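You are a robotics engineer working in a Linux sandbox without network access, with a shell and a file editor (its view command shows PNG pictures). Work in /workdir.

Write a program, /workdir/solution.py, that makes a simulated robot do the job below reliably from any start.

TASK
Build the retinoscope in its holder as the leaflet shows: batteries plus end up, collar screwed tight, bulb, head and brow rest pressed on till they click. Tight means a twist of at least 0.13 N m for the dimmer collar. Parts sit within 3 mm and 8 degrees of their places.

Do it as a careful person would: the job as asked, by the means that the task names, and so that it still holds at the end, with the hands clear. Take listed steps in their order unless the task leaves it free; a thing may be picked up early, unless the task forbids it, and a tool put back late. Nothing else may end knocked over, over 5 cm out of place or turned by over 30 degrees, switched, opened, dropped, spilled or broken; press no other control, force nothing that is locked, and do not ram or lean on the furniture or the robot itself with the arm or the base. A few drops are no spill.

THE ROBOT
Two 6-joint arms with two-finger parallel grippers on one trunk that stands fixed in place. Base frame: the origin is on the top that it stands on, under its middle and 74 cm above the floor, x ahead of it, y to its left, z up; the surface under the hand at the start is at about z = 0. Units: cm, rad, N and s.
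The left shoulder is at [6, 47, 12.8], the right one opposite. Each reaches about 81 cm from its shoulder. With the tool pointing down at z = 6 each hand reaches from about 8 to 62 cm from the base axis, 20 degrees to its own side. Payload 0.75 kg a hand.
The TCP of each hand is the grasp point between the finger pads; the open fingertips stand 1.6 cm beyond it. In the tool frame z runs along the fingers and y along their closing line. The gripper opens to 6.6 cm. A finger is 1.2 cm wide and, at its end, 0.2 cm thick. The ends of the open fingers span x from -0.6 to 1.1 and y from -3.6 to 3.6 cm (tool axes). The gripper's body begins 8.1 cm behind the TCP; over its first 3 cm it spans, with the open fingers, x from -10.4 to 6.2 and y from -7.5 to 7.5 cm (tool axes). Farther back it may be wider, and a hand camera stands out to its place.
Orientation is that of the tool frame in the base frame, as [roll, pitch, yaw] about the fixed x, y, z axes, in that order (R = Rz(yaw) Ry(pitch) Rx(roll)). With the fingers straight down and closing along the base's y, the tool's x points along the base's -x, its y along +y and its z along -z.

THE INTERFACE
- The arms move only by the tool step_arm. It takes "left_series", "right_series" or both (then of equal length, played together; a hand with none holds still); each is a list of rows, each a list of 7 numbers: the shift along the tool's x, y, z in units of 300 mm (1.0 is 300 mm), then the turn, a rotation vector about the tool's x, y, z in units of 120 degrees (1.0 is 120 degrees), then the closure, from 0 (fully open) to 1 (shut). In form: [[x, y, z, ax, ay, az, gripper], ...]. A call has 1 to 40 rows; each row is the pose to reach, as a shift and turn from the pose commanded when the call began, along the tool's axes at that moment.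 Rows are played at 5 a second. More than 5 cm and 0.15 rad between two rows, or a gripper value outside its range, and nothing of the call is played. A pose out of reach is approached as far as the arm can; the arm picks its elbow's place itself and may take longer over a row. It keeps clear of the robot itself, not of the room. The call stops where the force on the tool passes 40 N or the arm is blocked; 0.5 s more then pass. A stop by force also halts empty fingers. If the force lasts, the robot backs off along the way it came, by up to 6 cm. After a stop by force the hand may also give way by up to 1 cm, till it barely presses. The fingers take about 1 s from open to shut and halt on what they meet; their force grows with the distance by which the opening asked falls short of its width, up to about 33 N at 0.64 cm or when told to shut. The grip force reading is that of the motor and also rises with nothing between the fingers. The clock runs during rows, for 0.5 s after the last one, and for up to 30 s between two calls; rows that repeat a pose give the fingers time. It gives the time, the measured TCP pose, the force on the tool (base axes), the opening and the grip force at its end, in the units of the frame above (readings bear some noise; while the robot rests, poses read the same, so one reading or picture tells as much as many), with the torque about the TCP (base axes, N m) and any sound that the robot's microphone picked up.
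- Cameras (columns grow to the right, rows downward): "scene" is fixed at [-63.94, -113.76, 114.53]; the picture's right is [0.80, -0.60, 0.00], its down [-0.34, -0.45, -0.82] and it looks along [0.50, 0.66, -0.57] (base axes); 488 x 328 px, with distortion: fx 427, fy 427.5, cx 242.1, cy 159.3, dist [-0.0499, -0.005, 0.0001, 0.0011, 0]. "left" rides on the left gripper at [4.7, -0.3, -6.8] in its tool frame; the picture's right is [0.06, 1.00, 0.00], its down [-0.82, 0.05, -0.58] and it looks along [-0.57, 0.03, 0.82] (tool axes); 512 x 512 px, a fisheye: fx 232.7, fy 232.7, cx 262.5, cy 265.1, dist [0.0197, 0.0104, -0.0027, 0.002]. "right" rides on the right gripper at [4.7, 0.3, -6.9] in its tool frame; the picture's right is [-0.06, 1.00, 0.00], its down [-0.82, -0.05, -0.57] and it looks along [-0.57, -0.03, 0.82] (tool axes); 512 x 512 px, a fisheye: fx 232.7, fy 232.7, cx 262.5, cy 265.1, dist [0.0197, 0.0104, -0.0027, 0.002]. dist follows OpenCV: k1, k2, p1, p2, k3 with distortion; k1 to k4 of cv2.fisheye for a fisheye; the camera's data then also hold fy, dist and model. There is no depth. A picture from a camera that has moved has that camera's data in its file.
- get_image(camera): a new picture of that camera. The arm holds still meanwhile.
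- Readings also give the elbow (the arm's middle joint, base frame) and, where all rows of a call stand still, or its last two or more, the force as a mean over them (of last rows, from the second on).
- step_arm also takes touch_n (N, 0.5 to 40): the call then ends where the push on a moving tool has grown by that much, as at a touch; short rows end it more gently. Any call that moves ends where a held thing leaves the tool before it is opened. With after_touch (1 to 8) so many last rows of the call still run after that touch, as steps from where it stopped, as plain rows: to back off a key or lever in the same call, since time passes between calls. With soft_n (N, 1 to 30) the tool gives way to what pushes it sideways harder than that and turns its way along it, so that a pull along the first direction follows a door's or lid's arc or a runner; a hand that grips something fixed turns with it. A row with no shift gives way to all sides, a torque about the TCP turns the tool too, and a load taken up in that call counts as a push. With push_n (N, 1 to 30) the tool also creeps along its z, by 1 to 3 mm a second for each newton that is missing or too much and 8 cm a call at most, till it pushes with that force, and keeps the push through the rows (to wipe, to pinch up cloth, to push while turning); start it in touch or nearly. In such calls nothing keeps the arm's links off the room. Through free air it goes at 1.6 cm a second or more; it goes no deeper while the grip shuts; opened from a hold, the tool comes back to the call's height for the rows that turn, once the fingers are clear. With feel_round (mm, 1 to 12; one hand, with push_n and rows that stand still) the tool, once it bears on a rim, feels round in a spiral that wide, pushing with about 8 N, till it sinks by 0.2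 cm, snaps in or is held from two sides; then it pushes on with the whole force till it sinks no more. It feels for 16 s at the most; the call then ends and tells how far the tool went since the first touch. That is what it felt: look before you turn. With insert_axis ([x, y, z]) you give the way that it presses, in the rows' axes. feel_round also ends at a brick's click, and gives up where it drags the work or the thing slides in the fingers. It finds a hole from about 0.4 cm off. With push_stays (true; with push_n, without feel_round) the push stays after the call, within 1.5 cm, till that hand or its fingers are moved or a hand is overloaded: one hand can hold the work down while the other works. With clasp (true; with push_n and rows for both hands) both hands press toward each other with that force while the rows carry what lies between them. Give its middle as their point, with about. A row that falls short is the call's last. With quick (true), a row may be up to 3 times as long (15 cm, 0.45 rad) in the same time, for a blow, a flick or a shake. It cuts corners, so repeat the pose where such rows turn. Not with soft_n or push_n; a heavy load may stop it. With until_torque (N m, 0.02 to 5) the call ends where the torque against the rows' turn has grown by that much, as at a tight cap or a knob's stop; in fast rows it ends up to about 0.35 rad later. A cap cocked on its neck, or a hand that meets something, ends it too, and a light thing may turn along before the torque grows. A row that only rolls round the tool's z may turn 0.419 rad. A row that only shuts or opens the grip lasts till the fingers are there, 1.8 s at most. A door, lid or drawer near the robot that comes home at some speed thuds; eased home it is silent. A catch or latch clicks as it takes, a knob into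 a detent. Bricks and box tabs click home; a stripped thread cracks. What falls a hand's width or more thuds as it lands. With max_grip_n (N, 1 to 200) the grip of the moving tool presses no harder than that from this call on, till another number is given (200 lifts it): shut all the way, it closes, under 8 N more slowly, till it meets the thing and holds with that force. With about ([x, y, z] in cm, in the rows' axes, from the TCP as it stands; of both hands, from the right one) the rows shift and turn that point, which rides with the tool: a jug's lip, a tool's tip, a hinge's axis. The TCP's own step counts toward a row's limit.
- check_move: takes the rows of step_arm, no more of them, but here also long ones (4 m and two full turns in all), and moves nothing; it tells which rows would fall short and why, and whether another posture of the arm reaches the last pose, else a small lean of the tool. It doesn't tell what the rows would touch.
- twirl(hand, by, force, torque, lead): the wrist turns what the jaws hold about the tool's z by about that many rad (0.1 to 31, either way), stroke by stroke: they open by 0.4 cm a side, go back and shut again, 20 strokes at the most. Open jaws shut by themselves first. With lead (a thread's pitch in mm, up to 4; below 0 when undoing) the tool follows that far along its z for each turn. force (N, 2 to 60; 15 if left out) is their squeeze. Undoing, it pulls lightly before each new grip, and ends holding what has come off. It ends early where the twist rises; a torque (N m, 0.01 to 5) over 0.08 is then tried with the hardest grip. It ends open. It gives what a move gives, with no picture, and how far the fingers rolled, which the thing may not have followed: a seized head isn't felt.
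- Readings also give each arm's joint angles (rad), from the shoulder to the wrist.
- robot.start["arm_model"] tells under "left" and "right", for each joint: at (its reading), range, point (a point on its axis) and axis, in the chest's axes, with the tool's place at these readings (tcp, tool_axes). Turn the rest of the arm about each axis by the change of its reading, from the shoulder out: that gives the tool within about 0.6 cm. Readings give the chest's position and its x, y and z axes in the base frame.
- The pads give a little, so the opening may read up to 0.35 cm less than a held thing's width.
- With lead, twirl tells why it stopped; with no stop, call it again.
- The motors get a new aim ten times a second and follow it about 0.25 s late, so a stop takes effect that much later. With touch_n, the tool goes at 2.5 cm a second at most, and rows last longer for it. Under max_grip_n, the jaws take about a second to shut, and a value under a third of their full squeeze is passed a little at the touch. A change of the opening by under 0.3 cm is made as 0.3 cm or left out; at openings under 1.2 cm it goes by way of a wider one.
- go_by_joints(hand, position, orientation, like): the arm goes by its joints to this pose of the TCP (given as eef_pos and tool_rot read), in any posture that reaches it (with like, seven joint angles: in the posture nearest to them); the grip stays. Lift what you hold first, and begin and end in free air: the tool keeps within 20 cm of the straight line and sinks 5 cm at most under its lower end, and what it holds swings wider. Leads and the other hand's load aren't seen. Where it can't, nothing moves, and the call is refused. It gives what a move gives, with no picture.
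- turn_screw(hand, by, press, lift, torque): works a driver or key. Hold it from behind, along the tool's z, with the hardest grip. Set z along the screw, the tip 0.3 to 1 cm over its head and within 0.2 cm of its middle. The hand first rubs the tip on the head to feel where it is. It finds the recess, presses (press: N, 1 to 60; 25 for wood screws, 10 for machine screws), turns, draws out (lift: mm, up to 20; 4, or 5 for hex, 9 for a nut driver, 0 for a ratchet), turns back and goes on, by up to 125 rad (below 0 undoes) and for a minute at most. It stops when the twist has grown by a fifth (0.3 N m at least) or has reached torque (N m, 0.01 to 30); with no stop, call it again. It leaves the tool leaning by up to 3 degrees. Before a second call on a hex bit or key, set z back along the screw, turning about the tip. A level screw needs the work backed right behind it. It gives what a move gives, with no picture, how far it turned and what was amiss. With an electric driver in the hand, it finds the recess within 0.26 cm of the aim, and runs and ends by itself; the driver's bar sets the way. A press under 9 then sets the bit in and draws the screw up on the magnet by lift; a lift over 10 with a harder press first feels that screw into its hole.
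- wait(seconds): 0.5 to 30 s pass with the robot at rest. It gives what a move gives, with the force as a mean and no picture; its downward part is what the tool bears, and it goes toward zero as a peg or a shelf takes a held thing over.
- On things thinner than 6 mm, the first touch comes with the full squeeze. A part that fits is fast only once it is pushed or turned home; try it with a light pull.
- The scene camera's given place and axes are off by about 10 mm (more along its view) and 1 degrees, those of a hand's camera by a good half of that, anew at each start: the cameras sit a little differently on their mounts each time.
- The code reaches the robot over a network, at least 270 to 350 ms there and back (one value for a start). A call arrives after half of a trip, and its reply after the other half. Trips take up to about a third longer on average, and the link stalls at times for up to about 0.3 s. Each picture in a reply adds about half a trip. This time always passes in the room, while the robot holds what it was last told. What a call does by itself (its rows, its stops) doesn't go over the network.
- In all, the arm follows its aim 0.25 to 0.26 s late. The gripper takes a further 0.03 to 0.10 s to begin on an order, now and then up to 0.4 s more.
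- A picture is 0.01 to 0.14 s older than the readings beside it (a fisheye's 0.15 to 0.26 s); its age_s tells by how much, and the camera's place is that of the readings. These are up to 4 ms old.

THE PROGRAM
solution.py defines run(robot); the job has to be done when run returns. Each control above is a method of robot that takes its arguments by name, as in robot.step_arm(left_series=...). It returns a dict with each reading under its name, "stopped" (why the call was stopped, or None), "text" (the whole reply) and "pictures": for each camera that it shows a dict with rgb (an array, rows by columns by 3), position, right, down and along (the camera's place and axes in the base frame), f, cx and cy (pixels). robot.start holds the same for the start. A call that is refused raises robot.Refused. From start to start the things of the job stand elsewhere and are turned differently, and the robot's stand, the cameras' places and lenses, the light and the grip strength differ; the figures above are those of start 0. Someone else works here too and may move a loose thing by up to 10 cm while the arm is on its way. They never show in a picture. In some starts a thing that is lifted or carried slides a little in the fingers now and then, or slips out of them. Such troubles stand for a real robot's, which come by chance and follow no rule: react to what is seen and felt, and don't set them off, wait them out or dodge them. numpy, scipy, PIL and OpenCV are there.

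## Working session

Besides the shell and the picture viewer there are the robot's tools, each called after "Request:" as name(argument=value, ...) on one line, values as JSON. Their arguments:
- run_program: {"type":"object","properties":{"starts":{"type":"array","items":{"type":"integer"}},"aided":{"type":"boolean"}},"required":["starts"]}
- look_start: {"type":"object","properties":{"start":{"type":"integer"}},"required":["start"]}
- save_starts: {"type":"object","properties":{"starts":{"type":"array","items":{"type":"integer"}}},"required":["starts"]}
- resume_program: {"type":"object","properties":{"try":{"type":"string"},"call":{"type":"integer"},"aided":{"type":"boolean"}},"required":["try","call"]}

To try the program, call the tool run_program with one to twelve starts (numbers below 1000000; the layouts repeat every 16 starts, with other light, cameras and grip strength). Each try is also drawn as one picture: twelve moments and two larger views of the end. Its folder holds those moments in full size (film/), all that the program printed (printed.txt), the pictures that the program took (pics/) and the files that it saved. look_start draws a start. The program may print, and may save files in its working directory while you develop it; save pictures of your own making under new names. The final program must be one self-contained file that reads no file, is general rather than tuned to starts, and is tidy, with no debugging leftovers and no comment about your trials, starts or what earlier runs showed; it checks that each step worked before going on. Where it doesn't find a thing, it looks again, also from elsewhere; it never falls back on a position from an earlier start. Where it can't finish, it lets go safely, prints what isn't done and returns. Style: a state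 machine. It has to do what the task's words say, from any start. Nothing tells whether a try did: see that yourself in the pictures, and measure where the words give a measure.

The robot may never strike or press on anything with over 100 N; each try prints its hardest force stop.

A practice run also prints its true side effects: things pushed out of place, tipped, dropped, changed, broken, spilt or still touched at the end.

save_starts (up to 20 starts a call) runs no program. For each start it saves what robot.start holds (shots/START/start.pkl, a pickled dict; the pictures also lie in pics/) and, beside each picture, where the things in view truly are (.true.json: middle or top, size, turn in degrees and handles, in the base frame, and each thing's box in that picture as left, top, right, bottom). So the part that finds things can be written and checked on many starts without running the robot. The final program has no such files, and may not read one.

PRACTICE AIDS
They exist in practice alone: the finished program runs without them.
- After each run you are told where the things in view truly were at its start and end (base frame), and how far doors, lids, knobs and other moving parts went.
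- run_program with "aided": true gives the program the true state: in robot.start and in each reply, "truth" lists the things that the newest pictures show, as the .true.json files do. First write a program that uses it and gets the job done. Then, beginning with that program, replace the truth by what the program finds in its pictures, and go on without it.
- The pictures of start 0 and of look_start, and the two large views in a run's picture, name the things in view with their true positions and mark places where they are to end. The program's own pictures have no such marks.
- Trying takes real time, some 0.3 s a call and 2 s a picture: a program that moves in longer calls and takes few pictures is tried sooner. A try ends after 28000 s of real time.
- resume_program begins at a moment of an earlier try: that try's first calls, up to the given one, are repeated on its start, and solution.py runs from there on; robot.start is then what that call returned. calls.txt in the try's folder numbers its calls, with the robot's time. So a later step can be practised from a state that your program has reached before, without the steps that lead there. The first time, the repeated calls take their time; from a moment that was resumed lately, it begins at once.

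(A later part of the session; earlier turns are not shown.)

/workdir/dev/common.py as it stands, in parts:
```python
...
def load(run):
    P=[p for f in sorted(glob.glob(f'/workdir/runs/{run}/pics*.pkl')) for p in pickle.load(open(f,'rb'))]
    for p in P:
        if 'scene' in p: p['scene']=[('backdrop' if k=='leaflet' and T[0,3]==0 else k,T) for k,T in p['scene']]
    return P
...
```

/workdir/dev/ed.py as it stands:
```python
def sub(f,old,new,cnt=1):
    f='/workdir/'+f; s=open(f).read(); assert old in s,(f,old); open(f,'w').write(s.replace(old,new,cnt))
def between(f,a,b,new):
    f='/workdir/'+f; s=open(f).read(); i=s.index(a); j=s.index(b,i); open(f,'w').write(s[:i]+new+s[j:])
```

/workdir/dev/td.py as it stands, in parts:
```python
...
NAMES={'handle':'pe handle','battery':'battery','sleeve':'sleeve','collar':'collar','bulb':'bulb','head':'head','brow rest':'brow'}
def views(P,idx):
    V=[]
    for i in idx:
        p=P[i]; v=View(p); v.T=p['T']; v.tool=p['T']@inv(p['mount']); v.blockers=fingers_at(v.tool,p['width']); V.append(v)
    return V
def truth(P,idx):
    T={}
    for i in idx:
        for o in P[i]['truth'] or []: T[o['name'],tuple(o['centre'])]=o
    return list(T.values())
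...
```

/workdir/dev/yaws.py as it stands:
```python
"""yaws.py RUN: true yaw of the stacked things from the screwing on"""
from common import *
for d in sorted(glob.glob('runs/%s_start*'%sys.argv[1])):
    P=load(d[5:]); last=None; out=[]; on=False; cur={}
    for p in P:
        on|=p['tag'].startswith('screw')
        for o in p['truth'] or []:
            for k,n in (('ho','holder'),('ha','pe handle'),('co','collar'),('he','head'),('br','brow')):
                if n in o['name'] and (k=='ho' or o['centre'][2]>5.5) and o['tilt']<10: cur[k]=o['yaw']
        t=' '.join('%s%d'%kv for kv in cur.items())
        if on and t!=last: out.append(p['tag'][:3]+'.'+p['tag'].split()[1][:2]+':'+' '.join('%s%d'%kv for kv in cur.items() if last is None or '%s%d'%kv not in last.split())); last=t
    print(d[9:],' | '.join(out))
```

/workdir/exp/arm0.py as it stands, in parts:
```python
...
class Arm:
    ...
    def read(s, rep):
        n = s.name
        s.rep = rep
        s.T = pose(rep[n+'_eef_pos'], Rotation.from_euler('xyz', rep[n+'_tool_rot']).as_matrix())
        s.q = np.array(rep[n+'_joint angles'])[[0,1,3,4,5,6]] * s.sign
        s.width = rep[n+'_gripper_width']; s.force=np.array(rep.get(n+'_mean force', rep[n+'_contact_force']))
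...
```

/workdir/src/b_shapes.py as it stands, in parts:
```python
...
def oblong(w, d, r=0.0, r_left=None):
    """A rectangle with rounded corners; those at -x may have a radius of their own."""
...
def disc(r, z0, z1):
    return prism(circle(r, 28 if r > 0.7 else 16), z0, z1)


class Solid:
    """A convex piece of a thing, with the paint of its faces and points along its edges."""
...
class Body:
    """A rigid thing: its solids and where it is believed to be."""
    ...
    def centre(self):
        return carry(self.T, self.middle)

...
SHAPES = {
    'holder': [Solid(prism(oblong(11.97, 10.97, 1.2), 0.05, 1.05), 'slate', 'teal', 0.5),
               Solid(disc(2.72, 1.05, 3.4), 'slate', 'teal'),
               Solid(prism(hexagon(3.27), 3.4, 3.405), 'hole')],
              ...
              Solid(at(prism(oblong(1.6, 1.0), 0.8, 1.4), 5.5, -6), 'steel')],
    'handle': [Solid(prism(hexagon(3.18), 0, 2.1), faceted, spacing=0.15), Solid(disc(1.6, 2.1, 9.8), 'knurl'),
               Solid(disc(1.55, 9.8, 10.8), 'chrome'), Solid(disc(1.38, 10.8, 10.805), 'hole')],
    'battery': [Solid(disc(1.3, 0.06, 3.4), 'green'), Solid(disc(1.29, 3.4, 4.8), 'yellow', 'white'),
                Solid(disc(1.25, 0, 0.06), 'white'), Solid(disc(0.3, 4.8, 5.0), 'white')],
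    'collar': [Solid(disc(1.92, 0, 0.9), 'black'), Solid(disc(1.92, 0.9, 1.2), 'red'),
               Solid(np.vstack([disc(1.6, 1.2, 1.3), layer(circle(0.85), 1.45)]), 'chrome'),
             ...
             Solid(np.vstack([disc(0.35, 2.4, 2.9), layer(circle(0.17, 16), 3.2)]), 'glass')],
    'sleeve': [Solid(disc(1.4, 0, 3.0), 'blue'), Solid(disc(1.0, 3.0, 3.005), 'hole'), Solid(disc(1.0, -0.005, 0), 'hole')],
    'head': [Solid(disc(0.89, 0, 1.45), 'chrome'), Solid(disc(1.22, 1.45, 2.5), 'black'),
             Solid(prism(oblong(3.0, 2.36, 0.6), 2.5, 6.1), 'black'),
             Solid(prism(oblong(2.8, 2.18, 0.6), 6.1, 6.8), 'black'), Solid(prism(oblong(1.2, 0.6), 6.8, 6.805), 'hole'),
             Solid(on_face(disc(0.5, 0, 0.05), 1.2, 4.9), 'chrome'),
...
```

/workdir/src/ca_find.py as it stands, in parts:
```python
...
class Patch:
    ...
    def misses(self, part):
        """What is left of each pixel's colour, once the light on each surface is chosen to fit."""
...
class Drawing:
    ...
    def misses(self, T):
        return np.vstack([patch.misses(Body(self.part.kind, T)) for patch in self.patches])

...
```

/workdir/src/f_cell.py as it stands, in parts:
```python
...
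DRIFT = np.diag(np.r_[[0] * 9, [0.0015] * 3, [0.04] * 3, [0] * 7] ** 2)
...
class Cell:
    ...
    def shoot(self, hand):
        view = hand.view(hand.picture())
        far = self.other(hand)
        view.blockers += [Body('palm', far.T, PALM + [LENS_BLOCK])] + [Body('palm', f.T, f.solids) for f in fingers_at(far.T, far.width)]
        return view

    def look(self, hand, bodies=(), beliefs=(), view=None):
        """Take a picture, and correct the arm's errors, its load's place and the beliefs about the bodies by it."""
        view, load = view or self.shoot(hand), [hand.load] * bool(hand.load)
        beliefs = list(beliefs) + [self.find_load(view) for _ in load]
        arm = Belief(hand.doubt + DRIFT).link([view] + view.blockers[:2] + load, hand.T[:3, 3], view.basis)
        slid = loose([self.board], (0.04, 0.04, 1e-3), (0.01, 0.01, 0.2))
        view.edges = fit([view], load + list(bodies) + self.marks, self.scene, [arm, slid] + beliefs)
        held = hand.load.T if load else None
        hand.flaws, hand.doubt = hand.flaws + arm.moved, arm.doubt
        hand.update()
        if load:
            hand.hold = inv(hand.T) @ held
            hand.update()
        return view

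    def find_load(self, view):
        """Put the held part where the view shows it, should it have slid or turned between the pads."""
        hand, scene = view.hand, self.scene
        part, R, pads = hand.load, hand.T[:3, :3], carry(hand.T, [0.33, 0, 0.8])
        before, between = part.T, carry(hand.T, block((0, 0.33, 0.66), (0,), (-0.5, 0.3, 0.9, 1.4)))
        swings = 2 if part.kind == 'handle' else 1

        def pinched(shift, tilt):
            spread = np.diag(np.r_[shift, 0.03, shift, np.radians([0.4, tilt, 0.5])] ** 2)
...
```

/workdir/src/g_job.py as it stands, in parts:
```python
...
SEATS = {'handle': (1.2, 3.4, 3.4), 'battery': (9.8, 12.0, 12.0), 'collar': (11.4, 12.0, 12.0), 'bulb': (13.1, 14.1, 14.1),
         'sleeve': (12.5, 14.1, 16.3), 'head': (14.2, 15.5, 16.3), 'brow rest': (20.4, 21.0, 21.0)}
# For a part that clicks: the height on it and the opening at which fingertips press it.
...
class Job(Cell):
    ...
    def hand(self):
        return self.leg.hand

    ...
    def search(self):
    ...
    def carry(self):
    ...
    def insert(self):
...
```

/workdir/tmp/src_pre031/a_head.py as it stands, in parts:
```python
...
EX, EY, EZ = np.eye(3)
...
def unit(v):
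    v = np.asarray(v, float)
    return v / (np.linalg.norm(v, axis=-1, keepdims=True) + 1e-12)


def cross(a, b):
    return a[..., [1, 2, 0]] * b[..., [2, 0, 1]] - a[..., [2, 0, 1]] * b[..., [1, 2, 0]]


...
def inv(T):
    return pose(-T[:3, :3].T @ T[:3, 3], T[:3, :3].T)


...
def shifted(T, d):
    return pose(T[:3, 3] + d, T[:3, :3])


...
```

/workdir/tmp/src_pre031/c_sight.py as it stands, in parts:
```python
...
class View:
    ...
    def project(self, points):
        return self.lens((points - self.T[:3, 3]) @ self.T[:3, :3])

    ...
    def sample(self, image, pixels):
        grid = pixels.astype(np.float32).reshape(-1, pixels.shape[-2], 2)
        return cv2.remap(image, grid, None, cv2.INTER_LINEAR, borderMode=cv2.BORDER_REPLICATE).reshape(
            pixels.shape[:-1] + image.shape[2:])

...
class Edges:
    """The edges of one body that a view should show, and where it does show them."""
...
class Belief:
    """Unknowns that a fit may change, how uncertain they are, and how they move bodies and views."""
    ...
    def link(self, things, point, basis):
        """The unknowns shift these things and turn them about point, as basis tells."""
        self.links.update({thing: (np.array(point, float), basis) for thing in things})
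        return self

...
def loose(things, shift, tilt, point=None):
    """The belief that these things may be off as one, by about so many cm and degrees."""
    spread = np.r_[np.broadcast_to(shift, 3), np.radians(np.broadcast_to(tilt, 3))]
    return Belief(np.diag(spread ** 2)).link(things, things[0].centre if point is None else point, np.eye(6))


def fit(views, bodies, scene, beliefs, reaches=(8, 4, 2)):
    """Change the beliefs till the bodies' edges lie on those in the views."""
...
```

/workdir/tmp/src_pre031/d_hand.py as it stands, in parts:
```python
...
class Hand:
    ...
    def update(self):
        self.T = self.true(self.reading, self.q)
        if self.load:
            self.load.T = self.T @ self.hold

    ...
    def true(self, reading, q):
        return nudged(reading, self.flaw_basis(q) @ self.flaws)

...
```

```bash
cd /workdir; awk '/== locate collar/{f=1} /== screw collar/{f=0} f' runs/030_start33/printed.txt | cut -c1-150 | head -70
```

```text
== locate collar t460 call 207
  #39 r arm 0.25/0.2 marks [0.51 0.49] w6.60
  #40 r arm 0.06/0.2 marks [0.52 0.44] w6.60
  found 0.33 0.42 collar [5.0 -24.8 2.0] y118 t15 /y97 t15 err [-0.06 0.02 0.13]
== pick collar t474 call 211
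  leg r -130/-5->82/10 w3.8 c0.6 final
  #41 r arm 0.18/0.2 marks [0.63 0.00] w5.10
     refit 0.01/0.1 0.37 collar [5.0 -24.8 2.0] y118 t15 /y97 t15 err [-0.04 0.02 0.12]
  weak sleeve 0 0.13
     approach [-0.00 -0.07 -0.10] 0.3
     glide [0.03 0.07 0.08] 0.2 F[-1 2 5]
== carry collar t506 call 224
  #42 r arm 0.14/0.2 marks [0.61 0.00] w3.64
     mv 0.20/1.7 sup 31 0.36 collar [5.1 -24.9 6.3] y118 t17 /y98 t16 err [-0.07 -0.02 0.00]
  #43 r arm 0.08/0.1 marks [0.00 0.39] w3.64
     mv 0.07/0.6 sup 30 0.35 collar [16.2 9.1 15.0] y-29 t2 /y-50 t0 err [0.10 0.27 -0.20]
     mv 0.04/0.3 sup 14 0.25 handle [16.5 8.6 6.6] y151 t0 /y-151 t0 err [0.02 -0.02 0.00]
     height 13.50 rise -0.02
== insert collar t514 call 227
     approach [0.08 0.05 0.20] 0.4
     glide [-0.06 0.05 0.52] 0.7 F[3 13 5]
     wiggle [0.11 0.15 11.76] F8 w3.59
     wiggle [0.06 -0.13 11.77] F3 w3.59
     wiggle [0.12 0.28 11.73] F15 w3.59
     wiggle [-0.15 -0.30 11.76] F5 w3.59
     wiggle [0.01 -0.05 11.75] F7 w3.59
     wiggle [-0.18 0.13 11.74] F8 w3.59
     wiggle [0.22 0.15 11.73] F13 w3.59
     wiggle [-0.02 -0.05 11.76] F12 w3.59
  #44 r arm 0.13/0.2 marks [0.00 0.36] w3.59
     mv 0.12/0.5 sup 30 0.35 collar [16.4 8.3 13.2] y-29 t0 /y-51 t4 err [0.07 0.32 -0.19]
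     mv 0.04/0.4 sup 2 0.08 handle [16.5 8.6 6.6] y151 t0 /y-150 t1 err [0.01 -0.04 0.01]
     height 11.70 rise -0.01
== check collar t562 call 246
  #45 r arm 0.17/0.1 marks [0.59 0.36] w6.58
  #46 r arm 0.09/0.1 marks [0.42 0.33] w6.58
  mounted 0.05 z11.57 aside 0.20 collar [16.5 8.9 13.1] y-29 t1 /y-109 t119 err [3.03 11.59 11.57]
!! SETBACK collar: not seen on the instrument
== search collar t573 call 251
  marks afresh False True [0.55 0.42]
  marks [14.5 -14.7 1.4] y-89 [16.6 8.7 1.7] y30 gauge [-0.14 -0.11 -0.02]
  parts sleeve [17.5 -16.6 2.3] t0 0.46 | head [5.3 -13.1 2.1] t91 0.48 | collar [13.6 -2.7 1.5] t119 0.35 | bulb [10.5 -12.7 1.4] t90 0.48 | brow res
== locate collar t616 call 269
  #55 r arm 0.11/0.1 marks [0.47 0.42] w6.58
  #56 r arm 0.20/0.2 marks [0.56 0.48] w6.58
  found 0.39 0.39 collar [13.5 -2.7 1.4] y48 t119 /y-109 t119 err [-0.02 -0.04 -0.09]
== pick collar t639 call 273
  leg r 145/49->-44/-69 w3.8 c5.0 final
  #57 r arm 0.14/0.1 marks [0.42 0.40] w5.20
     refit 0.01/0.0 0.34 collar [13.6 -2.7 1.4] y48 t119 /y-109 t119 err [-0.01 -0.03 -0.10]
     approach [0.02 -0.05 -0.08] 0.2
     glide [-0.25 -0.08 0.05] 0.5 F[-0 -2 3]
== carry collar t691 call 295
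  #58 r arm 0.16/0.2 marks [0.48 0.37] w3.69
     mv 0.06/0.2 sup 23 0.27 collar [13.4 -3.0 5.3] y48 t119 /y-110 t119 err [-0.05 -0.04 -0.07]
  #59 r arm 0.09/0.3 marks [0.02 0.30] w3.64
     mv 0.35/2.8 sup 37 0.43 collar [16.4 9.3 15.3] y-118 t3 /y31 t1 err [0.02 0.16 -0.18]
     mv 0.08/0.5 sup 12 0.21 handle [16.6 8.7 6.5] y151 t1 /y-150 t0 err [0.05 0.01 -0.04]
     height 13.87 rise -0.07
== insert collar t700 call 298
     approach [0.04 -0.03 -0.32] 0.7
     glide [-0.02 0.09 0.55] 0.6 F[-6 -10 6]
     wiggle [-0.15 0.29 11.25] F4 w3.64
  #60 r arm 0.10/0.2 marks [0.00 0.31] w3.64
     mv 0.08/3.4 sup 37 0.44 collar [16.5 9.0 12.7] y-119 t3 /y31 t0 err [-0.16 0.22 -0.20]
     mv 0.09/0.9 sup 6 0.15 handle [16.6 8.8 6.6] y151 t1 /y-150 t0 err [0.06 0.06 0.03]
     height 11.17 rise 0.01
== check collar t723 call 310
  #61 r arm 0.10/0.2 marks [0.42 0.30] w6.60
  #62 r arm 0.24/0.3 marks [0.46 0.33] w6.60
```

```bash
cd /workdir; export OMP_NUM_THREADS=1 OPENBLAS_NUM_THREADS=1; cat > dev/terr.py <<'EOF'
"""terr.py RUN: error of the held part over the holder, along the camera's heading / sideways / up"""
from td import *
import collections
R=collections.defaultdict(list)
for run in sorted(r[5:] for a in sys.argv[1:] for r in glob.glob('runs/%s_start*'%a)):
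    P=load(run)
    for i,p in enumerate(P):
        if p['tag'].startswith('carry') and p.get('load') is not None and i+1<len(P) and P[i+1]['tag'].startswith('insert'):
            b=Body(*p['scene'][p['load']]); H=[Body(*x) for x in p['scene'] if x[0]=='holder'][0]
            o=[o for o in p['truth'] or [] if NAMES[b.kind] in o['name']]; oh=[o for o in truth(P,range(i+1)) if 'holder' in o['name']][-1]
            if not o: continue
            o=min(o,key=lambda o:np.linalg.norm(b.centre-o['centre'])); e=b.centre-o['centre']-(H.centre-oh['centre'])
            f=unit(cross(p['tool'][:3,1],EZ)); s=unit(b.centre-p['T'][:3,3]); f=f*np.sign(f@p['T'][:3,2]-0*1) if abs(f@p['T'][:3,2])>0.05 else f
            out=unit((p['tool'][:3,3]-np.array([6,47 if p['hand']=='left' else -47,0]))*[1,1,0])
            R[b.kind].append((e@s,e@out,e@cross(EZ,out),e[2],np.linalg.norm(e[:2]),np.linalg.norm(e-s*(e@s)),run[9:]+p['hand'][0]))
for k,r in R.items():
    a=np.array([x[:6] for x in r]); print('%-10s'%k,len(a),'sight,out,side,z,|xy|,|perp|',a.mean(0),a.std(0),' '.join('%s:%.2f'%(x[6],x[4]) for x in r if x[4]>0.2))
EOF
python dev/terr.py 030
```

```text
handle     11 sight,out,side,z,|xy|,|perp| [ 0.18 -0.    0.01 -0.11  0.18  0.11] [0.09 0.17 0.09 0.07 0.08 0.05] 32l:0.34 33r:0.22 37r:0.26 42r:0.25
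battery    22 sight,out,side,z,|xy|,|perp| [ 0.17  0.11  0.   -0.1   0.17  0.09] [0.08 0.1  0.11 0.06 0.07 0.04] 32r:0.22 33r:0.26 37r:0.20 42r:0.22 42r:0.23 46l:0.31 46l:0.25
collar     12 sight,out,side,z,|xy|,|perp| [ 0.24  0.14 -0.01 -0.16  0.2   0.1 ] [0.06 0.11 0.1  0.04 0.06 0.03] 32r:0.21 33r:0.29 37r:0.23 39r:0.25 40l:0.26 41r:0.20 46r:0.25
bulb       11 sight,out,side,z,|xy|,|perp| [ 0.01  0.03  0.04 -0.02  0.12  0.1 ] [0.1  0.09 0.08 0.06 0.04 0.04] 
sleeve     11 sight,out,side,z,|xy|,|perp| [ 0.17  0.05  0.01 -0.14  0.12  0.1 ] [0.05 0.11 0.09 0.05 0.09 0.04] 33r:0.28 39r:0.25
head       11 sight,out,side,z,|xy|,|perp| [ 0.14  0.02  0.06 -0.17  0.15  0.1 ] [0.17 0.13 0.08 0.1  0.07 0.05] 33l:0.21 40l:0.25 42r:0.29
brow rest  11 sight,out,side,z,|xy|,|perp| [ 0.1  -0.01  0.07 -0.07  0.15  0.1 ] [0.14 0.1  0.13 0.09 0.1  0.06] 34l:0.21 37r:0.23 40l:0.37 42l:0.25
```

```bash
cd /workdir; export OMP_NUM_THREADS=1 OPENBLAS_NUM_THREADS=1; cat > dev/tbias.py <<'EOF'
"""signed outward miss of silhouette edges in two-view fits"""
from td import *
import collections
R=collections.defaultdict(list)
for run in sorted(r[5:] for r in glob.glob('runs/030_start*')):
    if run.endswith('38'): continue
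    P=load(run)
    for i,p in enumerate(P):
        if p['tag'].startswith(('locate','check')) and p.get('target') is not None:
            B=[Body(*x) for x in p['scene']]; v=views(P,[i])[0]
            for b in [B[p['target']],B[4],B[5]]:
                if b.kind=='battery' and b.centre[2]>5: continue
                g=Edges(v,b,B+v.blockers)
                if len(g.points)<5: continue
                g.search(3); m=-g.misses(); out=g.own[0].astype(int)-g.own[1]
                side=v.sample(v.rgb,g.found+np.array([-2,2])[:,None,None]*g.normals).mean(-1); dark=(side[1]-side[0])*out
                keep=(out!=0)&(g.trust>0.35)&(abs(m)<1.6)
                radial=abs(unit(v.project(carry(b.T,g.points+0.01*EZ))-g.pixels)*g.normals).sum(1)
                for sel,name in ((dark>15,'dark'),(dark<-15,'bright')):
                    k=keep&sel
                    if k.sum()>8: R[b.kind,name].append((np.median((m*out)[k]),k.sum(),np.linalg.norm(b.centre-v.centre),int(run[-2:])))
for k,r in sorted(R.items()):
    a=np.array(r); print('%-22s'%(k,),len(a),'px %.2f sd %.2f dist %.0f'%(a[:,0].mean(),a[:,0].std(),a[:,2].mean()))
a=np.array([x for k,r in R.items() if k[1]=='dark' and k[0] not in('board','holder') for x in r]); print([(int(n),a[a[:,3]==n,0].mean().round(2)) for n in np.unique(a[:,3])])
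EOF
python dev/tbias.py; cat tmp/sv.txt
```

```text
('battery', 'bright')  38 px -0.51 sd 0.21 dist 18
('battery', 'dark')    47 px 0.09 sd 0.16 dist 18
('board', 'bright')    445 px -0.07 sd 0.12 dist 30
('board', 'dark')      179 px 0.29 sd 0.24 dist 38
('brow rest', 'bright') 70 px -0.54 sd 0.33 dist 18
('brow rest', 'dark')  64 px 0.07 sd 0.37 dist 18
('bulb', 'bright')     29 px -0.31 sd 0.30 dist 18
('bulb', 'dark')       43 px 0.03 sd 0.18 dist 18
('collar', 'bright')   29 px -0.36 sd 0.23 dist 18
('collar', 'dark')     48 px -0.20 sd 0.14 dist 18
('handle', 'bright')   41 px 0.15 sd 0.21 dist 19
('handle', 'dark')     50 px 0.14 sd 0.25 dist 19
('head', 'bright')     9 px -0.40 sd 0.30 dist 18
('head', 'dark')       82 px -0.33 sd 0.26 dist 18
('holder', 'bright')   3 px -0.08 sd 0.74 dist 40
('holder', 'dark')     441 px 0.18 sd 0.14 dist 30
('sleeve', 'dark')     44 px -0.29 sd 0.18 dist 18
[(32, np.float64(-0.06)), (33, np.float64(-0.07)), (34, np.float64(-0.08)), (37, np.float64(-0.1)), (39, np.float64(-0.17)), (40, np.float64(-0.1)), (41, np.float64(-0.07)), (42, np.float64(-0.06)), (43, np.float64(-0.14)), (44, np.float64(-0.04)), (46, np.float64(-0.06))]
start32:0 22s
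start33:0 17s
start33:47 6s
start33:93 3s
start34:0 10s
start37:0 17s
start38:0 26s
start38:12 17s
```

```bash
cd /workdir; export OMP_NUM_THREADS=1 OPENBLAS_NUM_THREADS=1; cat > dev/terr2.py <<'EOF'
"""free single-view refit of the held part over the holder: how far the fit moves camera and part along the sightline"""
from td import *
import collections
if not os.path.exists('tmp/held.pkl'):
    C=[]
    for run in sorted(r[5:] for r in glob.glob('runs/03?_start*')):
        P=load(run)
        for i,p in enumerate(P):
            if p['tag'].startswith('carry') and p.get('load') is not None and i+1<len(P) and P[i+1]['tag'].startswith('insert'):
                C.append((p,[o for o in truth(P,range(i+1)) if 'holder' in o['name']][-1]))
    pickle.dump(C,open('tmp/held.pkl','wb'))
R=collections.defaultdict(list)
for p,oh in pickle.load(open('tmp/held.pkl','rb')):
    B=[Body(*x) for x in p['scene']]; b=B[p['load']]; H=B[5]; v=views([p],[0])[0]
    o=[o for o in p['truth'] or [] if NAMES[b.kind] in o['name']]
    if not o: continue
    o=min(o,key=lambda o:np.linalg.norm(b.centre-o['centre'])); s=unit(b.centre-v.centre); err=lambda:(b.centre-o['centre']-(H.centre-oh['centre']))@s
    e0=err(); c0=v.centre.copy()
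    fit([v],[b],B,[loose([b],0.5,1)],(3,2,2)); e1=err()
    fit([v],B[4:6],B,[loose([v,b]+v.blockers,0.3,0.3,v.centre)],(3,2,2)); e2=err()
    R[b.kind].append((e0,e1,e2,np.linalg.norm(b.centre-v.centre)))
for k,r in R.items(): print('%-10s'%k,'logged, part free, camera free, distance',np.mean(r,0),np.std(r,0))
EOF
python dev/terr2.py; cat tmp/sv.txt | tail -n +9
```

```text
handle     logged, part free, camera free, distance [0.18 0.18 0.2  8.8 ] [0.09 0.09 0.1  1.4 ]
battery    logged, part free, camera free, distance [0.17 0.17 0.2  9.3 ] [0.08 0.08 0.11 0.69]
collar     logged, part free, camera free, distance [0.24 0.26 0.31 9.55] [0.06 0.06 0.09 0.66]
bulb       logged, part free, camera free, distance [0.01 0.06 0.06 9.27] [0.1  0.2  0.19 1.02]
sleeve     logged, part free, camera free, distance [0.17 0.18 0.23 8.83] [0.05 0.06 0.11 0.58]
head       logged, part free, camera free, distance [0.14 0.16 0.21 9.36] [0.17 0.18 0.2  0.72]
brow rest  logged, part free, camera free, distance [0.1  0.16 0.19 9.41] [0.14 0.15 0.17 0.91]
start38:27 12s sleeve? battery? battery? head? collar? handle? bulb? brow rest?
```

```bash
cd /workdir; export OMP_NUM_THREADS=1 OPENBLAS_NUM_THREADS=1; cp src/b_shapes.py tmp/b_old.py; python - <<'EOF'
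import sys; sys.path.insert(0,'dev')
from ed import *
f='src/b_shapes.py'
sub(f,"oblong(11.97, 10.97, 1.2)","oblong(12.02, 11.02, 1.2)")
sub(f,"disc(2.72, 1.05, 3.4)","disc(2.73, 1.05, 3.4)")
sub(f,"Solid(disc(1.6, 2.1, 9.8), 'knurl')","Solid(disc(1.58, 2.1, 9.8), 'knurl')")
sub(f,"disc(1.55, 9.8, 10.8)","disc(1.53, 9.8, 10.8)")
sub(f,"Solid(disc(1.3, 0.06, 3.4), 'green'), Solid(disc(1.29, 3.4, 4.8)","Solid(disc(1.28, 0.06, 3.4), 'green'), Solid(disc(1.27, 3.4, 4.8)")
sub(f,"Solid(disc(1.92, 0, 0.9), 'black'), Solid(disc(1.92, 0.9, 1.2), 'red')","Solid(disc(1.88, 0, 0.9), 'black'), Solid(disc(1.88, 0.9, 1.2), 'red')")
sub(f,"Solid(disc(1.4, 0, 3.0), 'blue')","Solid(disc(1.375, 0, 3.0), 'blue')")
sub(f,"oblong(3.0, 2.36, 0.6)","oblong(2.96, 2.32, 0.6)")
sub(f,"oblong(2.8, 2.18, 0.6)","oblong(2.77, 2.15, 0.6)")
EOF
python dev/terr2.py; cat tmp/sv.txt | tail -n +10
```

```text
handle     logged, part free, camera free, distance [0.18 0.16 0.12 8.78] [0.09 0.08 0.09 1.4 ]
battery    logged, part free, camera free, distance [0.17 0.1  0.09 9.23] [0.08 0.07 0.07 0.68]
collar     logged, part free, camera free, distance [0.24 0.15 0.13 9.44] [0.06 0.06 0.08 0.64]
bulb       logged, part free, camera free, distance [0.01 0.06 0.03 9.27] [0.1  0.2  0.19 1.02]
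sleeve     logged, part free, camera free, distance [0.17 0.09 0.09 8.74] [0.05 0.07 0.11 0.58]
head       logged, part free, camera free, distance [0.14 0.11 0.12 9.31] [0.17 0.15 0.14 0.7 ]
brow rest  logged, part free, camera free, distance [0.1  0.16 0.18 9.41] [0.14 0.15 0.16 0.91]
start38:37 33s sleeve? battery? battery? head? collar? bulb? brow rest? MISSING ['handle']
start38:46 10s sleeve? battery? battery? head? collar? handle? bulb? brow rest?
```

```bash
cd /workdir; export OMP_NUM_THREADS=1 OPENBLAS_NUM_THREADS=1; python - <<'EOF'
import sys; sys.path.insert(0,'dev')
from ed import *
f='src/b_shapes.py'
sub(f,"oblong(12.02, 11.02, 1.2)","oblong(12.0, 11.0, 1.2)")
sub(f,"Solid(disc(1.58, 2.1, 9.8), 'knurl')","Solid(disc(1.6, 2.1, 9.8), 'knurl')")
sub(f,"disc(1.53, 9.8, 10.8)","disc(1.55, 9.8, 10.8)")
sub(f,"Solid(disc(1.28, 0.06, 3.4), 'green'), Solid(disc(1.27, 3.4, 4.8)","Solid(disc(1.29, 0.06, 3.4), 'green'), Solid(disc(1.28, 3.4, 4.8)")
sub(f,"Solid(disc(1.88, 0, 0.9), 'black'), Solid(disc(1.88, 0.9, 1.2), 'red')","Solid(disc(1.89, 0, 0.9), 'black'), Solid(disc(1.89, 0.9, 1.2), 'red')")
sub(f,"Solid(disc(1.375, 0, 3.0), 'blue')","Solid(disc(1.38, 0, 3.0), 'blue')")
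EOF
python dev/terr2.py
python - <<'EOF'
import re,glob,collections
R=collections.defaultdict(list)
for f in sorted(glob.glob('/workdir/runs/030_start*/printed.txt')):
    L=open(f).read().split('\n'); st=None
    for i,l in enumerate(L):
        if l.startswith('=='):
            if st and st[0]=='insert' and last: R[st[1]].append('%s/%.2f%s'%(last[0],float(last[0])-last[1],'!'*('withdraw' in l)))
            st=(l.split()[1],l.split()[2]); last=None; e=None
        m=re.search(r'mv .* sup \d+ \S+ (\w+).*err \[(\S+) (\S+) (\S+)\]',l)
        if m and st and m.group(1)==st[1] and L[i-1].lstrip().startswith('#'): e=float(m.group(4))
        m=re.search(r'height (\S+) rise (\S+)',l)
        if m and e is not None: last=(m.group(1),e-float(m.group(2)))
for k,r in R.items(): print(k,' '.join(sorted(r)))
EOF
```

```text
handle     logged, part free, camera free, distance [0.18 0.19 0.17 8.8 ] [0.09 0.09 0.1  1.4 ]
battery    logged, part free, camera free, distance [0.17 0.13 0.14 9.26] [0.08 0.07 0.09 0.69]
collar     logged, part free, camera free, distance [0.24 0.17 0.18 9.47] [0.06 0.06 0.08 0.64]
bulb       logged, part free, camera free, distance [0.01 0.06 0.04 9.27] [0.1  0.2  0.19 1.02]
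sleeve     logged, part free, camera free, distance [0.17 0.11 0.13 8.75] [0.05 0.06 0.11 0.58]
head       logged, part free, camera free, distance [0.14 0.11 0.13 9.31] [0.17 0.15 0.15 0.7 ]
brow rest  logged, part free, camera free, distance [0.1  0.16 0.19 9.41] [0.14 0.15 0.16 0.91]
handle 1.06/1.18 1.12/1.28 1.19/1.28 1.22/1.28 1.27/1.38 1.29/1.38 1.33/1.37 1.34/1.47 1.34/1.57 1.40/1.48 1.51/1.68
battery 10.13/10.28 10.15/10.28 9.29/9.37 9.30/9.48 9.34/9.48 9.37/9.48 9.39/9.48 9.40/9.47 9.46/9.68 9.48/9.49 9.53/9.68 9.54/9.48 9.55/9.68 9.56/9.68 9.62/9.77 9.66/9.78 9.68/9.87 9.71/9.87 9.72/9.78 9.73/9.88 9.73/9.88 9.74/9.78
collar 11.17/11.38 11.23/11.48 11.27/11.38 11.28/11.38 11.29/11.38 11.29/11.48 11.30/11.37 11.32/11.38 11.32/11.48 11.40/11.58 11.48/11.69 11.70/11.88
bulb 13.02/13.08 13.09/13.18 13.13/13.17 13.15/13.18 13.17/13.17 13.17/13.17 13.18/13.18 13.18/13.18 13.21/13.18 13.27/13.27 13.33/13.38
sleeve 12.39/12.47 12.47/12.48 12.48/12.47 12.49/12.48 12.49/12.48 12.52/12.48 12.62/12.67 12.65/12.68 12.69/12.88 12.71/12.78 12.83/12.88
head 13.93/14.28 14.07/14.28 14.08/14.28 14.11/14.28 14.12/14.28 14.12/14.38 14.31/14.27 14.32/14.28 14.33/14.27 14.36/14.28 14.43/14.48
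brow 20.35/20.48 20.38/20.57 20.41/20.48 20.43/20.57 20.46/20.48 20.53/20.48 20.61/20.48 20.62/20.48 20.63/20.47 20.65/20.48 20.66/20.48
```

```bash
cd /workdir; export OMP_NUM_THREADS=1 OPENBLAS_NUM_THREADS=1; python - <<'EOF'
import sys; sys.path.insert(0,'dev')
from ed import *
between('src/f_cell.py','    def look(self','    def find_load','''    def look(self, hand, bodies=(), beliefs=()):
        """Take a picture, and correct the arm's errors, its load's place and the beliefs about the bodies by it."""
        view, load, beliefs = self.shoot(hand), hand.load, list(beliefs)
        if load:
            load.T = shifted(load.T, SEEMS_FARTHER * unit(load.centre - view.centre))
            beliefs.append(self.find_load(view))
        loads = [load] * bool(load)
        arm = Belief(hand.doubt + DRIFT).link([view] + view.blockers[:2] + loads, hand.T[:3, 3], view.basis)
        slid = loose([self.board], (0.04, 0.04, 1e-3), (0.01, 0.01, 0.2))
        view.edges = fit([view], loads + list(bodies) + self.marks, self.scene, [arm, slid] + beliefs)
        hand.flaws, hand.doubt = hand.flaws + arm.moved, arm.doubt
        if load:
            hand.hold = inv(hand.true(hand.reading, hand.q)) @ shifted(load.T, SEEMS_FARTHER * unit(view.centre - load.centre))
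        hand.update()
        return view

''')
sub('src/f_cell.py',"DRIFT = ","SEEMS_FARTHER = 0.14    # cm by which blurred edges put a held part too far from the camera\nDRIFT = ")
sub('src/g_job.py',"'brow rest': (20.4, 21.0, 21.0)","'brow rest': (20.45, 21.1, 21.1)")
EOF
cat tmp/sv.txt | tail -n +12; awk '/== locate head/{f=1} /== insert head/{f=0} f' runs/030_start33/printed.txt | cut -c1-150 | head -48
```

```text
start38:56 37s sleeve? battery? battery? head? collar? handle? bulb? MISSING ['brow rest']
start38:64 49s sleeve? battery? battery? head? bulb? brow rest? collar? MISSING ['handle']
start38:72 24s sleeve? battery? battery? head? handle? bulb? brow rest? collar?
== locate head t1207 call 513
  #85 r arm 0.09/0.1 marks [0.50 0.34] w6.58
  #86 r arm 0.19/0.1 marks [0.64 0.53] w6.58
  found 0.43 0.55 head [5.3 -13.0 1.9] y65 t91 /y66 t90 err [-0.07 0.05 -0.06]
== pick head t1221 call 517
  leg r 155/-14->-90/-12 w3.0 c0.7 stage t91 [30 5]
  #87 r arm 0.12/0.3 marks [0.58 0.46] w4.29
     refit 0.06/0.7 0.52 head [5.3 -13.0 1.9] y66 t91 /y66 t90 err [-0.06 0.03 -0.05]
     approach [-0.05 0.05 -0.06] 0.2
     glide [0.03 0.03 0.11] 0.1 F[-1 2 5]
== carry head t1251 call 529
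  #88 r arm 0.12/0.1 marks [0.57 0.43] w2.91
     mv 0.10/1.2 sup 35 0.38 head [5.3 -13.0 6.4] y65 t89 /y66 t90 err [-0.04 0.07 0.01]
  #89 r arm 0.16/0.2 marks [0.45 0.32] w2.89
     mv 0.16/0.5 sup 47 0.51 head [30.1 8.1 4.3] y179 t90 /y180 t91 err [0.08 0.01 -0.08]
     mv 0.04/0.2 sup 0 0.00 sleeve [16.6 8.7 14.0] y150 t0 /y-28 t0 err [0.01 0.13 0.02]
     height 4.34 rise -0.00
== set_down head t1265 call 533
     approach [-0.11 -0.14 -0.02] 0.4
     glide [0.10 0.13 0.34] 0.7 F[1 3 3]
== locate head t1283 call 543
  #90 l arm 0.15/0.1 marks [0.61 0.41] w6.58
  #91 l arm 0.07/0.1 marks [0.00 0.50] w6.58
  found 0.55 0.73 head [30.2 8.1 1.1] y-179 t92 /y-178 t92 err [0.07 -0.04 -0.11]
== pick head t1307 call 549
  leg l 90/-42->-59/50 w3.0 c2.5 final
  #92 l arm 0.16/0.4 marks [0.55 0.44] w4.29
     refit 0.08/0.7 0.65 head [30.3 8.0 1.1] y-178 t92 /y-178 t92 err [0.10 -0.05 -0.10]
     approach [-0.04 0.05 0.03] 0.2
     glide [-0.08 -0.02 -0.04] 0.3 F[-4 5 3]
!! SETBACK head: not held as it should be
== recover head t1329 call 559
== search head t1342 call 565
  marks afresh False True [0.56 0.43]
  marks [14.5 -14.6 1.4] y-89 [16.6 8.8 1.7] y30 gauge [-0.11 -0.01 -0.02]
  parts head [39.5 6.0 1.1] t91 0.55 | brow rest [12.5 -19.4 1.2] t80 0.42 |
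== locate head t1390 call 585
  #101 l arm 0.07/0.1 marks [0.62 0.42] w6.55
  #102 l arm 0.06/0.1 marks [0.00 0.07] w6.55
  found 0.54 0.74 head [39.4 5.9 1.1] y-169 t92 /y-169 t92 err [0.04 -0.14 -0.08]
== pick head t1411 call 590
  leg l -79/1->0/2 w3.0 c0.6 stage t91 [13 18]
  #103 l arm 0.09/0.1 marks [0.61 0.31] w4.34
     refit 0.02/0.3 0.59 head [39.5 5.9 1.1] y-169 t92 /y-169 t92 err [0.07 -0.15 -0.08]
     approach [-0.01 -0.03 -0.08] 0.1
     glide [-0.03 -0.03 0.02] 0.1 F[1 -1 4]
== carry head t1443 call 602
  #104 l arm 0.03/0.0 marks [0.60 0.30] w2.89
```

```bash
cd /workdir; awk '/== locate collar/{f=1} /== carry collar/{f=0} f' runs/030_start41/printed.txt | cut -c1-150 | head -32; echo ......; awk '/== locate bulb/{f=1} /== carry bulb/{f=0} f' runs/030_start43/printed.txt | cut -c1-150 | head -30; echo .....;  awk '/== set_down brow/{f=1} /== pick brow/{f=0} f' runs/030_start42/printed.txt | cut -c1-150 | head -30
```

```text
== locate collar t366 call 154
  #34 r arm 0.24/0.2 marks [0.57 0.52] w6.60
  #35 r arm 0.08/0.1 marks [0.54 0.61] w6.60
  found 0.34 0.42 collar [3.3 -20.8 2.1] y17 t20 /y-176 t20 err [-0.18 0.04 0.17]
== pick collar t386 call 159
  leg r -178/0->80/20 w3.8 c1.1 final
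  #36 r arm 0.19/0.4 marks [0.68 0.00] w5.11
     refit 0.02/1.1 0.22 collar [3.3 -20.8 2.1] y18 t20 /y-176 t20 err [-0.17 0.04 0.17]
     approach [0.06 -0.02 0.09] 0.2
     glide [0.04 0.11 0.49] 0.2 F[0 -4 27]
!! SETBACK collar: the fingers did not get round it
== recover collar t409 call 168
== search collar t417 call 172
  marks afresh False True [0.57 0.39]
  marks [13.7 -14.8 1.4] y-90 [19.7 12.6 1.7] y50 gauge [-0.35 -0.06 -0.02]
  parts sleeve [13.8 -8.7 2.3] t0 0.57 | head [10.1 -19.9 2.1] t91 0.57 | bulb [7.7 -8.6 2.4] t0 0.35 | brow rest [19.7 -25.9 0.9] t179 0.44 | collar 
== locate collar t460 call 191
  #45 r arm 0.09/0.1 marks [0.57 0.65] w6.60
  #46 r arm 0.22/0.2 marks [0.55 0.00] w6.60
  found 0.34 0.42 collar [3.2 -20.8 2.1] y18 t20 /y-175 t20 err [-0.24 0.06 0.15]
== pick collar t484 call 195
  leg r -9/39->82/20 w3.8 c1.4 final
  #47 r arm 0.10/0.1 marks [0.60 0.51] w5.11
     refit 0.03/1.0 0.35 collar [3.2 -20.8 2.1] y17 t20 /y-175 t20 err [-0.22 0.04 0.15]
     approach [-0.05 0.05 0.10] 0.4
     glide [-0.03 -0.02 0.03] 0.4 F[-2 2 4]
......
== locate bulb t588 call 249
  #43 r arm 0.14/0.2 marks [0.70 0.62] w6.60
  #44 r arm 0.03/0.2 marks [0.51 0.51] w6.60
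  found 0.51 0.39 bulb [14.5 -15.8 1.4] y78 t90 /y81 t90 err [-0.01 -0.02 0.00]
== pick bulb t606 call 254
  leg r -11/0->59/0 w1.2 c1.3 stage t89 [27 -4] tight
  #45 r arm 0.05/0.1 marks [0.64 0.59] w1.75
     refit 0.07/0.8 0.48 bulb [14.5 -15.8 1.4] y79 t90 /y81 t90 err [-0.04 -0.06 0.00]
     approach [-0.02 0.04 -0.07] 0.3
     glide [-0.00 -0.09 0.01] 0.3 F[0 2 7]
!! SETBACK bulb: not held as it should be
== recover bulb t643 call 269
== search bulb t656 call 275
  marks afresh False True [0.56 0.41]
  marks [15.2 -13.6 1.4] y-91 [21.6 9.5 1.7] y-58 gauge [-0.05  0.2  -0.02]
  parts sleeve [15.3 -7.6 2.3] t0 0.58 | head [21.3 -19.8 4.2] t6 0.55 | bulb [9.4 -14.4 1.4] t89 0.57 | brow rest [12.6 -23.5 1.4] t98 0.57 |
== locate bulb t701 call 297
  #54 r arm 0.13/0.2 marks [0.54 0.54] w6.58
  #55 r arm 0.18/0.2 marks [0.66 0.00] w6.58
  found 0.48 0.45 bulb [9.5 -14.4 1.4] y79 t86 /y78 t90 err [-0.17 0.00 0.02]
== pick bulb t721 call 301
  leg r 168/25->-175/-59 w1.2 c4.4 final
  #56 r arm 0.19/0.2 marks [0.66 0.28] w2.44
     refit 0.02/0.7 0.51 bulb [9.5 -14.4 1.4] y78 t86 /y78 t90 err [-0.18 -0.03 0.02]
     approach [0.04 0.05 0.14] 0.2
     glide [0.05 -0.09 -0.09] 0.2 F[2 2 4]
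.....
== set_down brow rest t1012 call 407
     approach [0.00 0.04 0.02] 0.1
     glide [0.01 0.02 -0.01] 0.4 F[-2 -13 4]
== locate brow rest t1030 call 417
!! SETBACK brow rest: no free way for the right hand
== recover brow rest t1030 call 417
== search brow rest t1053 call 421
  route 18s n54 [1.2 1.0 1.6 8.2 -2.6]
  marks afresh False True [0.60 0.44]
  marks [12.9 -14.6 1.4] y-89 [20.0 4.1 1.7] y-94 gauge [-0.83  0.1  -0.02]
  parts brow rest [29.2 18.2 0.7] t89 0.40 |
== locate brow rest t1111 call 440
  #85 l arm 0.09/0.1 marks [0.00 0.42] w6.61
  #86 l arm 0.12/0.2 marks [0.62 0.44] w6.61
  ends +102 sum 100 brow rest [29.3 18.4 0.9] y119 t0 /y119 t0 err [-0.04 0.13 0.02]
  found 0.30 0.53 brow rest [29.3 18.4 0.9] y119 t0 /y119 t0 err [-0.04 0.13 0.02]
```

```bash
cd /workdir; python dev/yaws.py 030; for n in 40 41; do awk '/== insert brow/{f=1} f' runs/030_start$n/printed.txt | grep -v "^ *$" | grep -v "wiggle\|arm 0" | cut -c1-140; done; awk '/== insert bulb/{f=1} /== locate sleeve/{f=0} f' runs/030_start37/printed.txt | grep -v "arm 0" | cut -c1-140 | head -50
```

```text
start32 scr.co:ho9 ha-112 co-60 | loc.bu:ha-116 co-57 | ins.bu:ha-115 | che.bu:co-56 | car.he:he8 | ins.he:ha-111 co-53 | che.he:ha-112 | che.he:ha-111 | car.br:br6 | ins.br:co-52 br7 | che.br:co-53 br6
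start33 scr.co:ho30 ha-150 co31 | loc.bu:ha-154 co30 | che.bu:ha-153 | ins.sl:ha-152 co31 | car.he:he33 | ins.he:co32 he32 | che.he:he33 | car.br:br-152 | ins.br:ha-154 co30 he31 | che.br:br-151 | che.br:ha-153
start34 scr.co:ho75 ha-44 co-161 | loc.bu:ha-49 co-162 | ins.sl:ha-48 | che.sl:co-161 | car.he:he78 | ins.he:ha-47 he77 | che.he:co-160 he79 | che.he:he78 | car.br:br75 | ins.br:ha-48 co-161 he77 | che.br:br77 | che.br:ha-47
start37 scr.co:ho119 ha-61 co-143 | loc.bu:ha-65 co-141 | ins.bu:ha-64 co-139 | che.bu:ha-63 | ins.sl:co-138 | car.he:he121 | che.he:co-139 he122 | car.br:br12 | car.br:br121 | ins.br:co-138 br122 | che.br:br123
start38 
start39 scr.co:ho23 ha-156 co-59 | loc.bu:ha-161 co-58 | ins.bu:ha-160 co-57 | che.bu:ha-159 co-56 | ins.sl:ha-157 co-54 | car.he:he-91 | car.he:he23 | che.he:he25 | car.br:br25 | che.br:br24
start40 scr.co:ho-109 ha72 co-155 | loc.bu:ha67 co-148 | ins.bu:ha68 | che.bu:ha69 co-146 | car.he:he-149 | car.he:he-108 | che.he:ha70 he-107 | car.br:br-105 | che.br:br-104
start41 scr.co:ho51 ha112 co-83 | loc.bu:ha106 co-78 | ins.bu:ha107 co-77 | che.bu:ha108 co-76 | ins.sl:ha107 co-77 | car.he:he53 | ins.he:he52 | che.he:ha108 co-76 | car.br:br47 | ins.br:ha107 co-79 he50 br48 | che.br:co-78 br46
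start42 scr.co:ho-95 ha25 co18 | loc.bu:ha21 co24 | ins.bu:ha22 co25 | che.bu:ha21 | car.he:he-90 | car.he:he-96 | ins.he:ha22 he-95 | che.he:he-94 | car.br:br82 | car.br:br-96
start43 scr.co:ho-59 ha-59 co8 | loc.bu:ha-64 co10 | che.bu:ha-63 | ins.sl:co11 | car.he:he-91 | car.he:he120 | ins.he:ha-62 co12 he121 | che.he:he122 | car.br:br-59 | ins.br:ha-61 co13 he123 | che.br:br-60 | che.br:br-59
start44 scr.co:ho42 ha46 co-27 | loc.bu:ha37 co-41 | ins.bu:ha38 co-40 | car.he:he-86 | car.he:he41 | ins.he:he42 | che.he:he44 | che.he:he45 | car.br:br43 | ins.br:ha39 co-39 | che.br:br42
start46 scr.co:ho95 ha-85 co-62 | loc.bu:ha-89 co-51 | car.he:he-88 | car.he:he96 | che.he:ha-88 co-50 he95 | car.br:br-90 | car.br:br96 | che.br:he96
== insert brow rest t1454 call 580
     approach [-0.02 0.02 -0.07] 0.3
     glide [0.11 -0.07 0.12] 0.3 F[2 -10 10]
     mv 0.03/1.1 sup 24 0.58 brow rest [21.1 6.6 21.2] y-106 t1 /y-105 t2 err [0.23 0.14 -0.21]
     mv 0.18/0.6 sup 28 0.42 head [20.9 6.7 17.5] y-106 t0 /y-107 t0 err [0.15 0.09 -0.12]
     height 20.41 rise -0.14
== check brow rest t1488 call 596
  mounted 0.48 z20.45 aside 0.12 brow rest [20.9 6.7 21.5] y-102 t1 /y-104 t0 err [-0.00 0.10 0.09]
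  ends +162 sum 609 brow rest [20.9 6.7 21.5] y-102 t1 /y-104 t0 err [-0.00 0.10 0.09]
== press brow rest t1499 call 601
     mv 0.11/0.3 sup 13 0.36 brow rest [20.9 6.7 21.4] y-102 t0 /y-104 t0 err [0.06 0.09 -0.02]
     mv 0.09/0.3 sup 11 0.38 head [20.9 6.7 17.6] y-107 t0 /y-107 t0 err [0.02 0.08 0.02]
     height 20.45 rise 0.00
     approach [-0.02 -0.01 0.01] 0.2
     glide [0.04 0.02 0.35] 0.4 F[6 -14 8]
     bear [20.94 6.76 22.29] F[1 -1 5] M[-0.33 -0.06 -0.01] w1.73
     bear [20.97 6.74 22.26] F[-1 4 8] M[-0.32 0.00 -0.01] w1.73
      ~1528  heard: snap
     bear [20.98 6.64 22.14] F[2 -3 19] M[0.24 0.09 -0.01] w1.73
== check brow rest t1536 call 617
  mounted 0.49 z20.29 aside 0.13 brow rest [20.9 6.7 21.3] y-101 t1 /y-104 t0 err [0.02 0.11 0.02]
The retinoscope is built.
END t1556
== insert brow rest t1279 call 516
     approach [0.07 0.07 -0.31] 0.6
     glide [0.04 0.02 0.84] 0.8 F[10 17 9]
     glide [-0.07 -0.01 0.53] 0.5 F[8 15 14]
     mv 0.23/0.4 sup 18 0.42 brow rest [19.7 12.4 21.4] y47 t0 /y48 t2 err [-0.01 -0.07 0.06]
     mv 0.17/0.5 sup 36 0.43 head [19.7 12.6 17.5] y47 t0 /y50 t1 err [-0.08 0.01 -0.10]
     height 20.66 rise -0.12
== check brow rest t1339 call 541
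  mounted 0.52 z20.38 aside 0.10 brow rest [19.8 12.7 21.3] y46 t2 /y46 t0 err [0.03 0.07 -0.04]
  ends +85 sum 448 brow rest [19.8 12.7 21.3] y46 t2 /y46 t0 err [0.03 0.07 -0.04]
== press brow rest t1358 call 546
     mv 0.05/0.3 sup 15 0.41 brow rest [19.8 12.7 21.3] y46 t0 /y46 t0 err [0.04 0.03 -0.10]
     mv 0.05/0.3 sup 6 0.28 head [19.8 12.6 17.6] y47 t0 /y50 t0 err [0.05 0.01 0.01]
     height 20.38 rise -0.01
     approach [-0.04 0.01 -0.09] 0.1
     glide [-0.00 -0.06 0.29] 0.5 F[4 -11 7]
     bear [19.75 12.67 22.14] F[1 -4 8] M[-0.18 -0.07 0.00] w1.75
     bear [19.74 12.73 22.14] F[1 -2 11] M[-0.15 0.07 -0.03] w1.75
     bear [19.73 12.73 22.13] F[2 -4 20] M[0.13 0.24 0.02] w1.75
     bear [19.73 12.72 22.12] F[-3 8 18] M[-0.33 0.09 -0.03] w1.75
      ~1386  heard: snap
     bear [19.69 12.68 22.04] F[-2 7 24] M[-0.27 0.17 -0.02] w1.75
== check brow rest t1394 call 564
  mounted 0.54 z20.21 aside 0.12 brow rest [19.8 12.7 21.2] y46 t2 /y46 t0 err [0.02 0.09 -0.07]
The retinoscope is built.
END t1415
== insert bulb t627 call 254
     approach [-0.06 0.05 0.15] 0.3
     glide [0.00 -0.08 0.01] 0.2 F[-1 1 4]
     glide [-0.01 0.15 0.39] 0.5 F[-1 1 7]
     mv 0.08/0.5 sup 11 0.43 bulb [19.7 7.2 14.8] y119 t0 /y-156 t3 err [-0.14 0.07 0.01]
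     mv 0.20/1.0 sup 31 0.33 collar [19.8 7.2 12.6] y161 t1 /y-139 t1 err [-0.09 0.07 0.03]
     height 13.17 rise 0.01
     bear [19.76 7.23 13.22] F[-1 1 12] M[0.10 -0.08 0.08] w1.06
     bear [19.67 7.13 13.21] F[-1 5 19] M[0.08 -0.44 -0.16] w1.06
     bear [19.63 7.06 13.05] F[-0 6 24] M[0.07 -0.35 -0.16] w1.06
== check bulb t665 call 275
  mounted 0.42 z13.10 aside 0.09 bulb [19.7 7.1 14.8] y119 t0 /y-153 t0 err [0.09 0.14 -0.01]
== press bulb t684 call 281
     mv 0.13/0.1 sup 7 0.34 bulb [19.7 7.1 14.6] y119 t0 /y-153 t0 err [0.02 0.11 -0.21]
     mv 0.13/0.1 sup 35 0.48 collar [19.7 7.1 12.5] y161 t0 /y-139 t0 err [0.02 0.01 -0.11]
     height 13.10 rise -0.13
     approach [0.03 -0.08 0.04] 0.2
     glide [0.02 0.04 -0.19] 0.4 F[1 -3 4]
     glide [0.07 -0.06 0.21] 0.3 F[1 -4 9]
     bear [19.73 7.05 15.17] F[1 -3 12] M[0.05 -0.14 -0.01] w1.09
     bear [19.68 7.13 14.83] F[0 1 11] M[-0.15 -0.15 0.00] w1.09
     bear [19.61 7.19 14.06] F[-0 0 12] M[0.00 -0.28 0.01] w1.14
!! SETBACK bulb: no click
== check bulb t725 call 304
  mounted 0.35 z13.12 aside 0.08 bulb [19.7 7.1 14.8] y120 t1 /y-160 t0 err [0.04 0.15 -0.02]
== press bulb t737 call 309
     mv 0.16/0.1 sup 8 0.34 bulb [19.7 7.1 14.6] y120 t0 /y-160 t0 err [0.02 0.12 -0.21]
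     mv 0.16/0.1 sup 35 0.47 collar [19.7 7.1 12.4] y161 t0 /y-139 t0 err [0.02 0.02 -0.14]
     height 13.12 rise -0.15
     approach [-0.04 -0.02 0.13] 0.5
     glide [-0.05 0.05 0.34] 0.3 F[0 -1 4]
     glide [-0.00 -0.00 0.53] 0.6 F[-0 -1 9]
     bear [19.68 7.02 15.53] F[-1 1 15] M[0.07 -0.28 0.02] w0.62
     bear [19.67 7.04 15.52] F[-2 6 18] M[-0.23 -0.29 0.02] w0.62
      ~784  heard: snap
     bear [19.66 7.06 15.42] F[-1 1 27] M[0.45 -0.21 -0.04] w0.62
== check bulb t792 call 337
  mounted 0.36 z13.01 aside 0.11 bulb [19.7 7.1 14.6] y120 t0 /y-160 t0 err [-0.03 0.08 -0.05]
```

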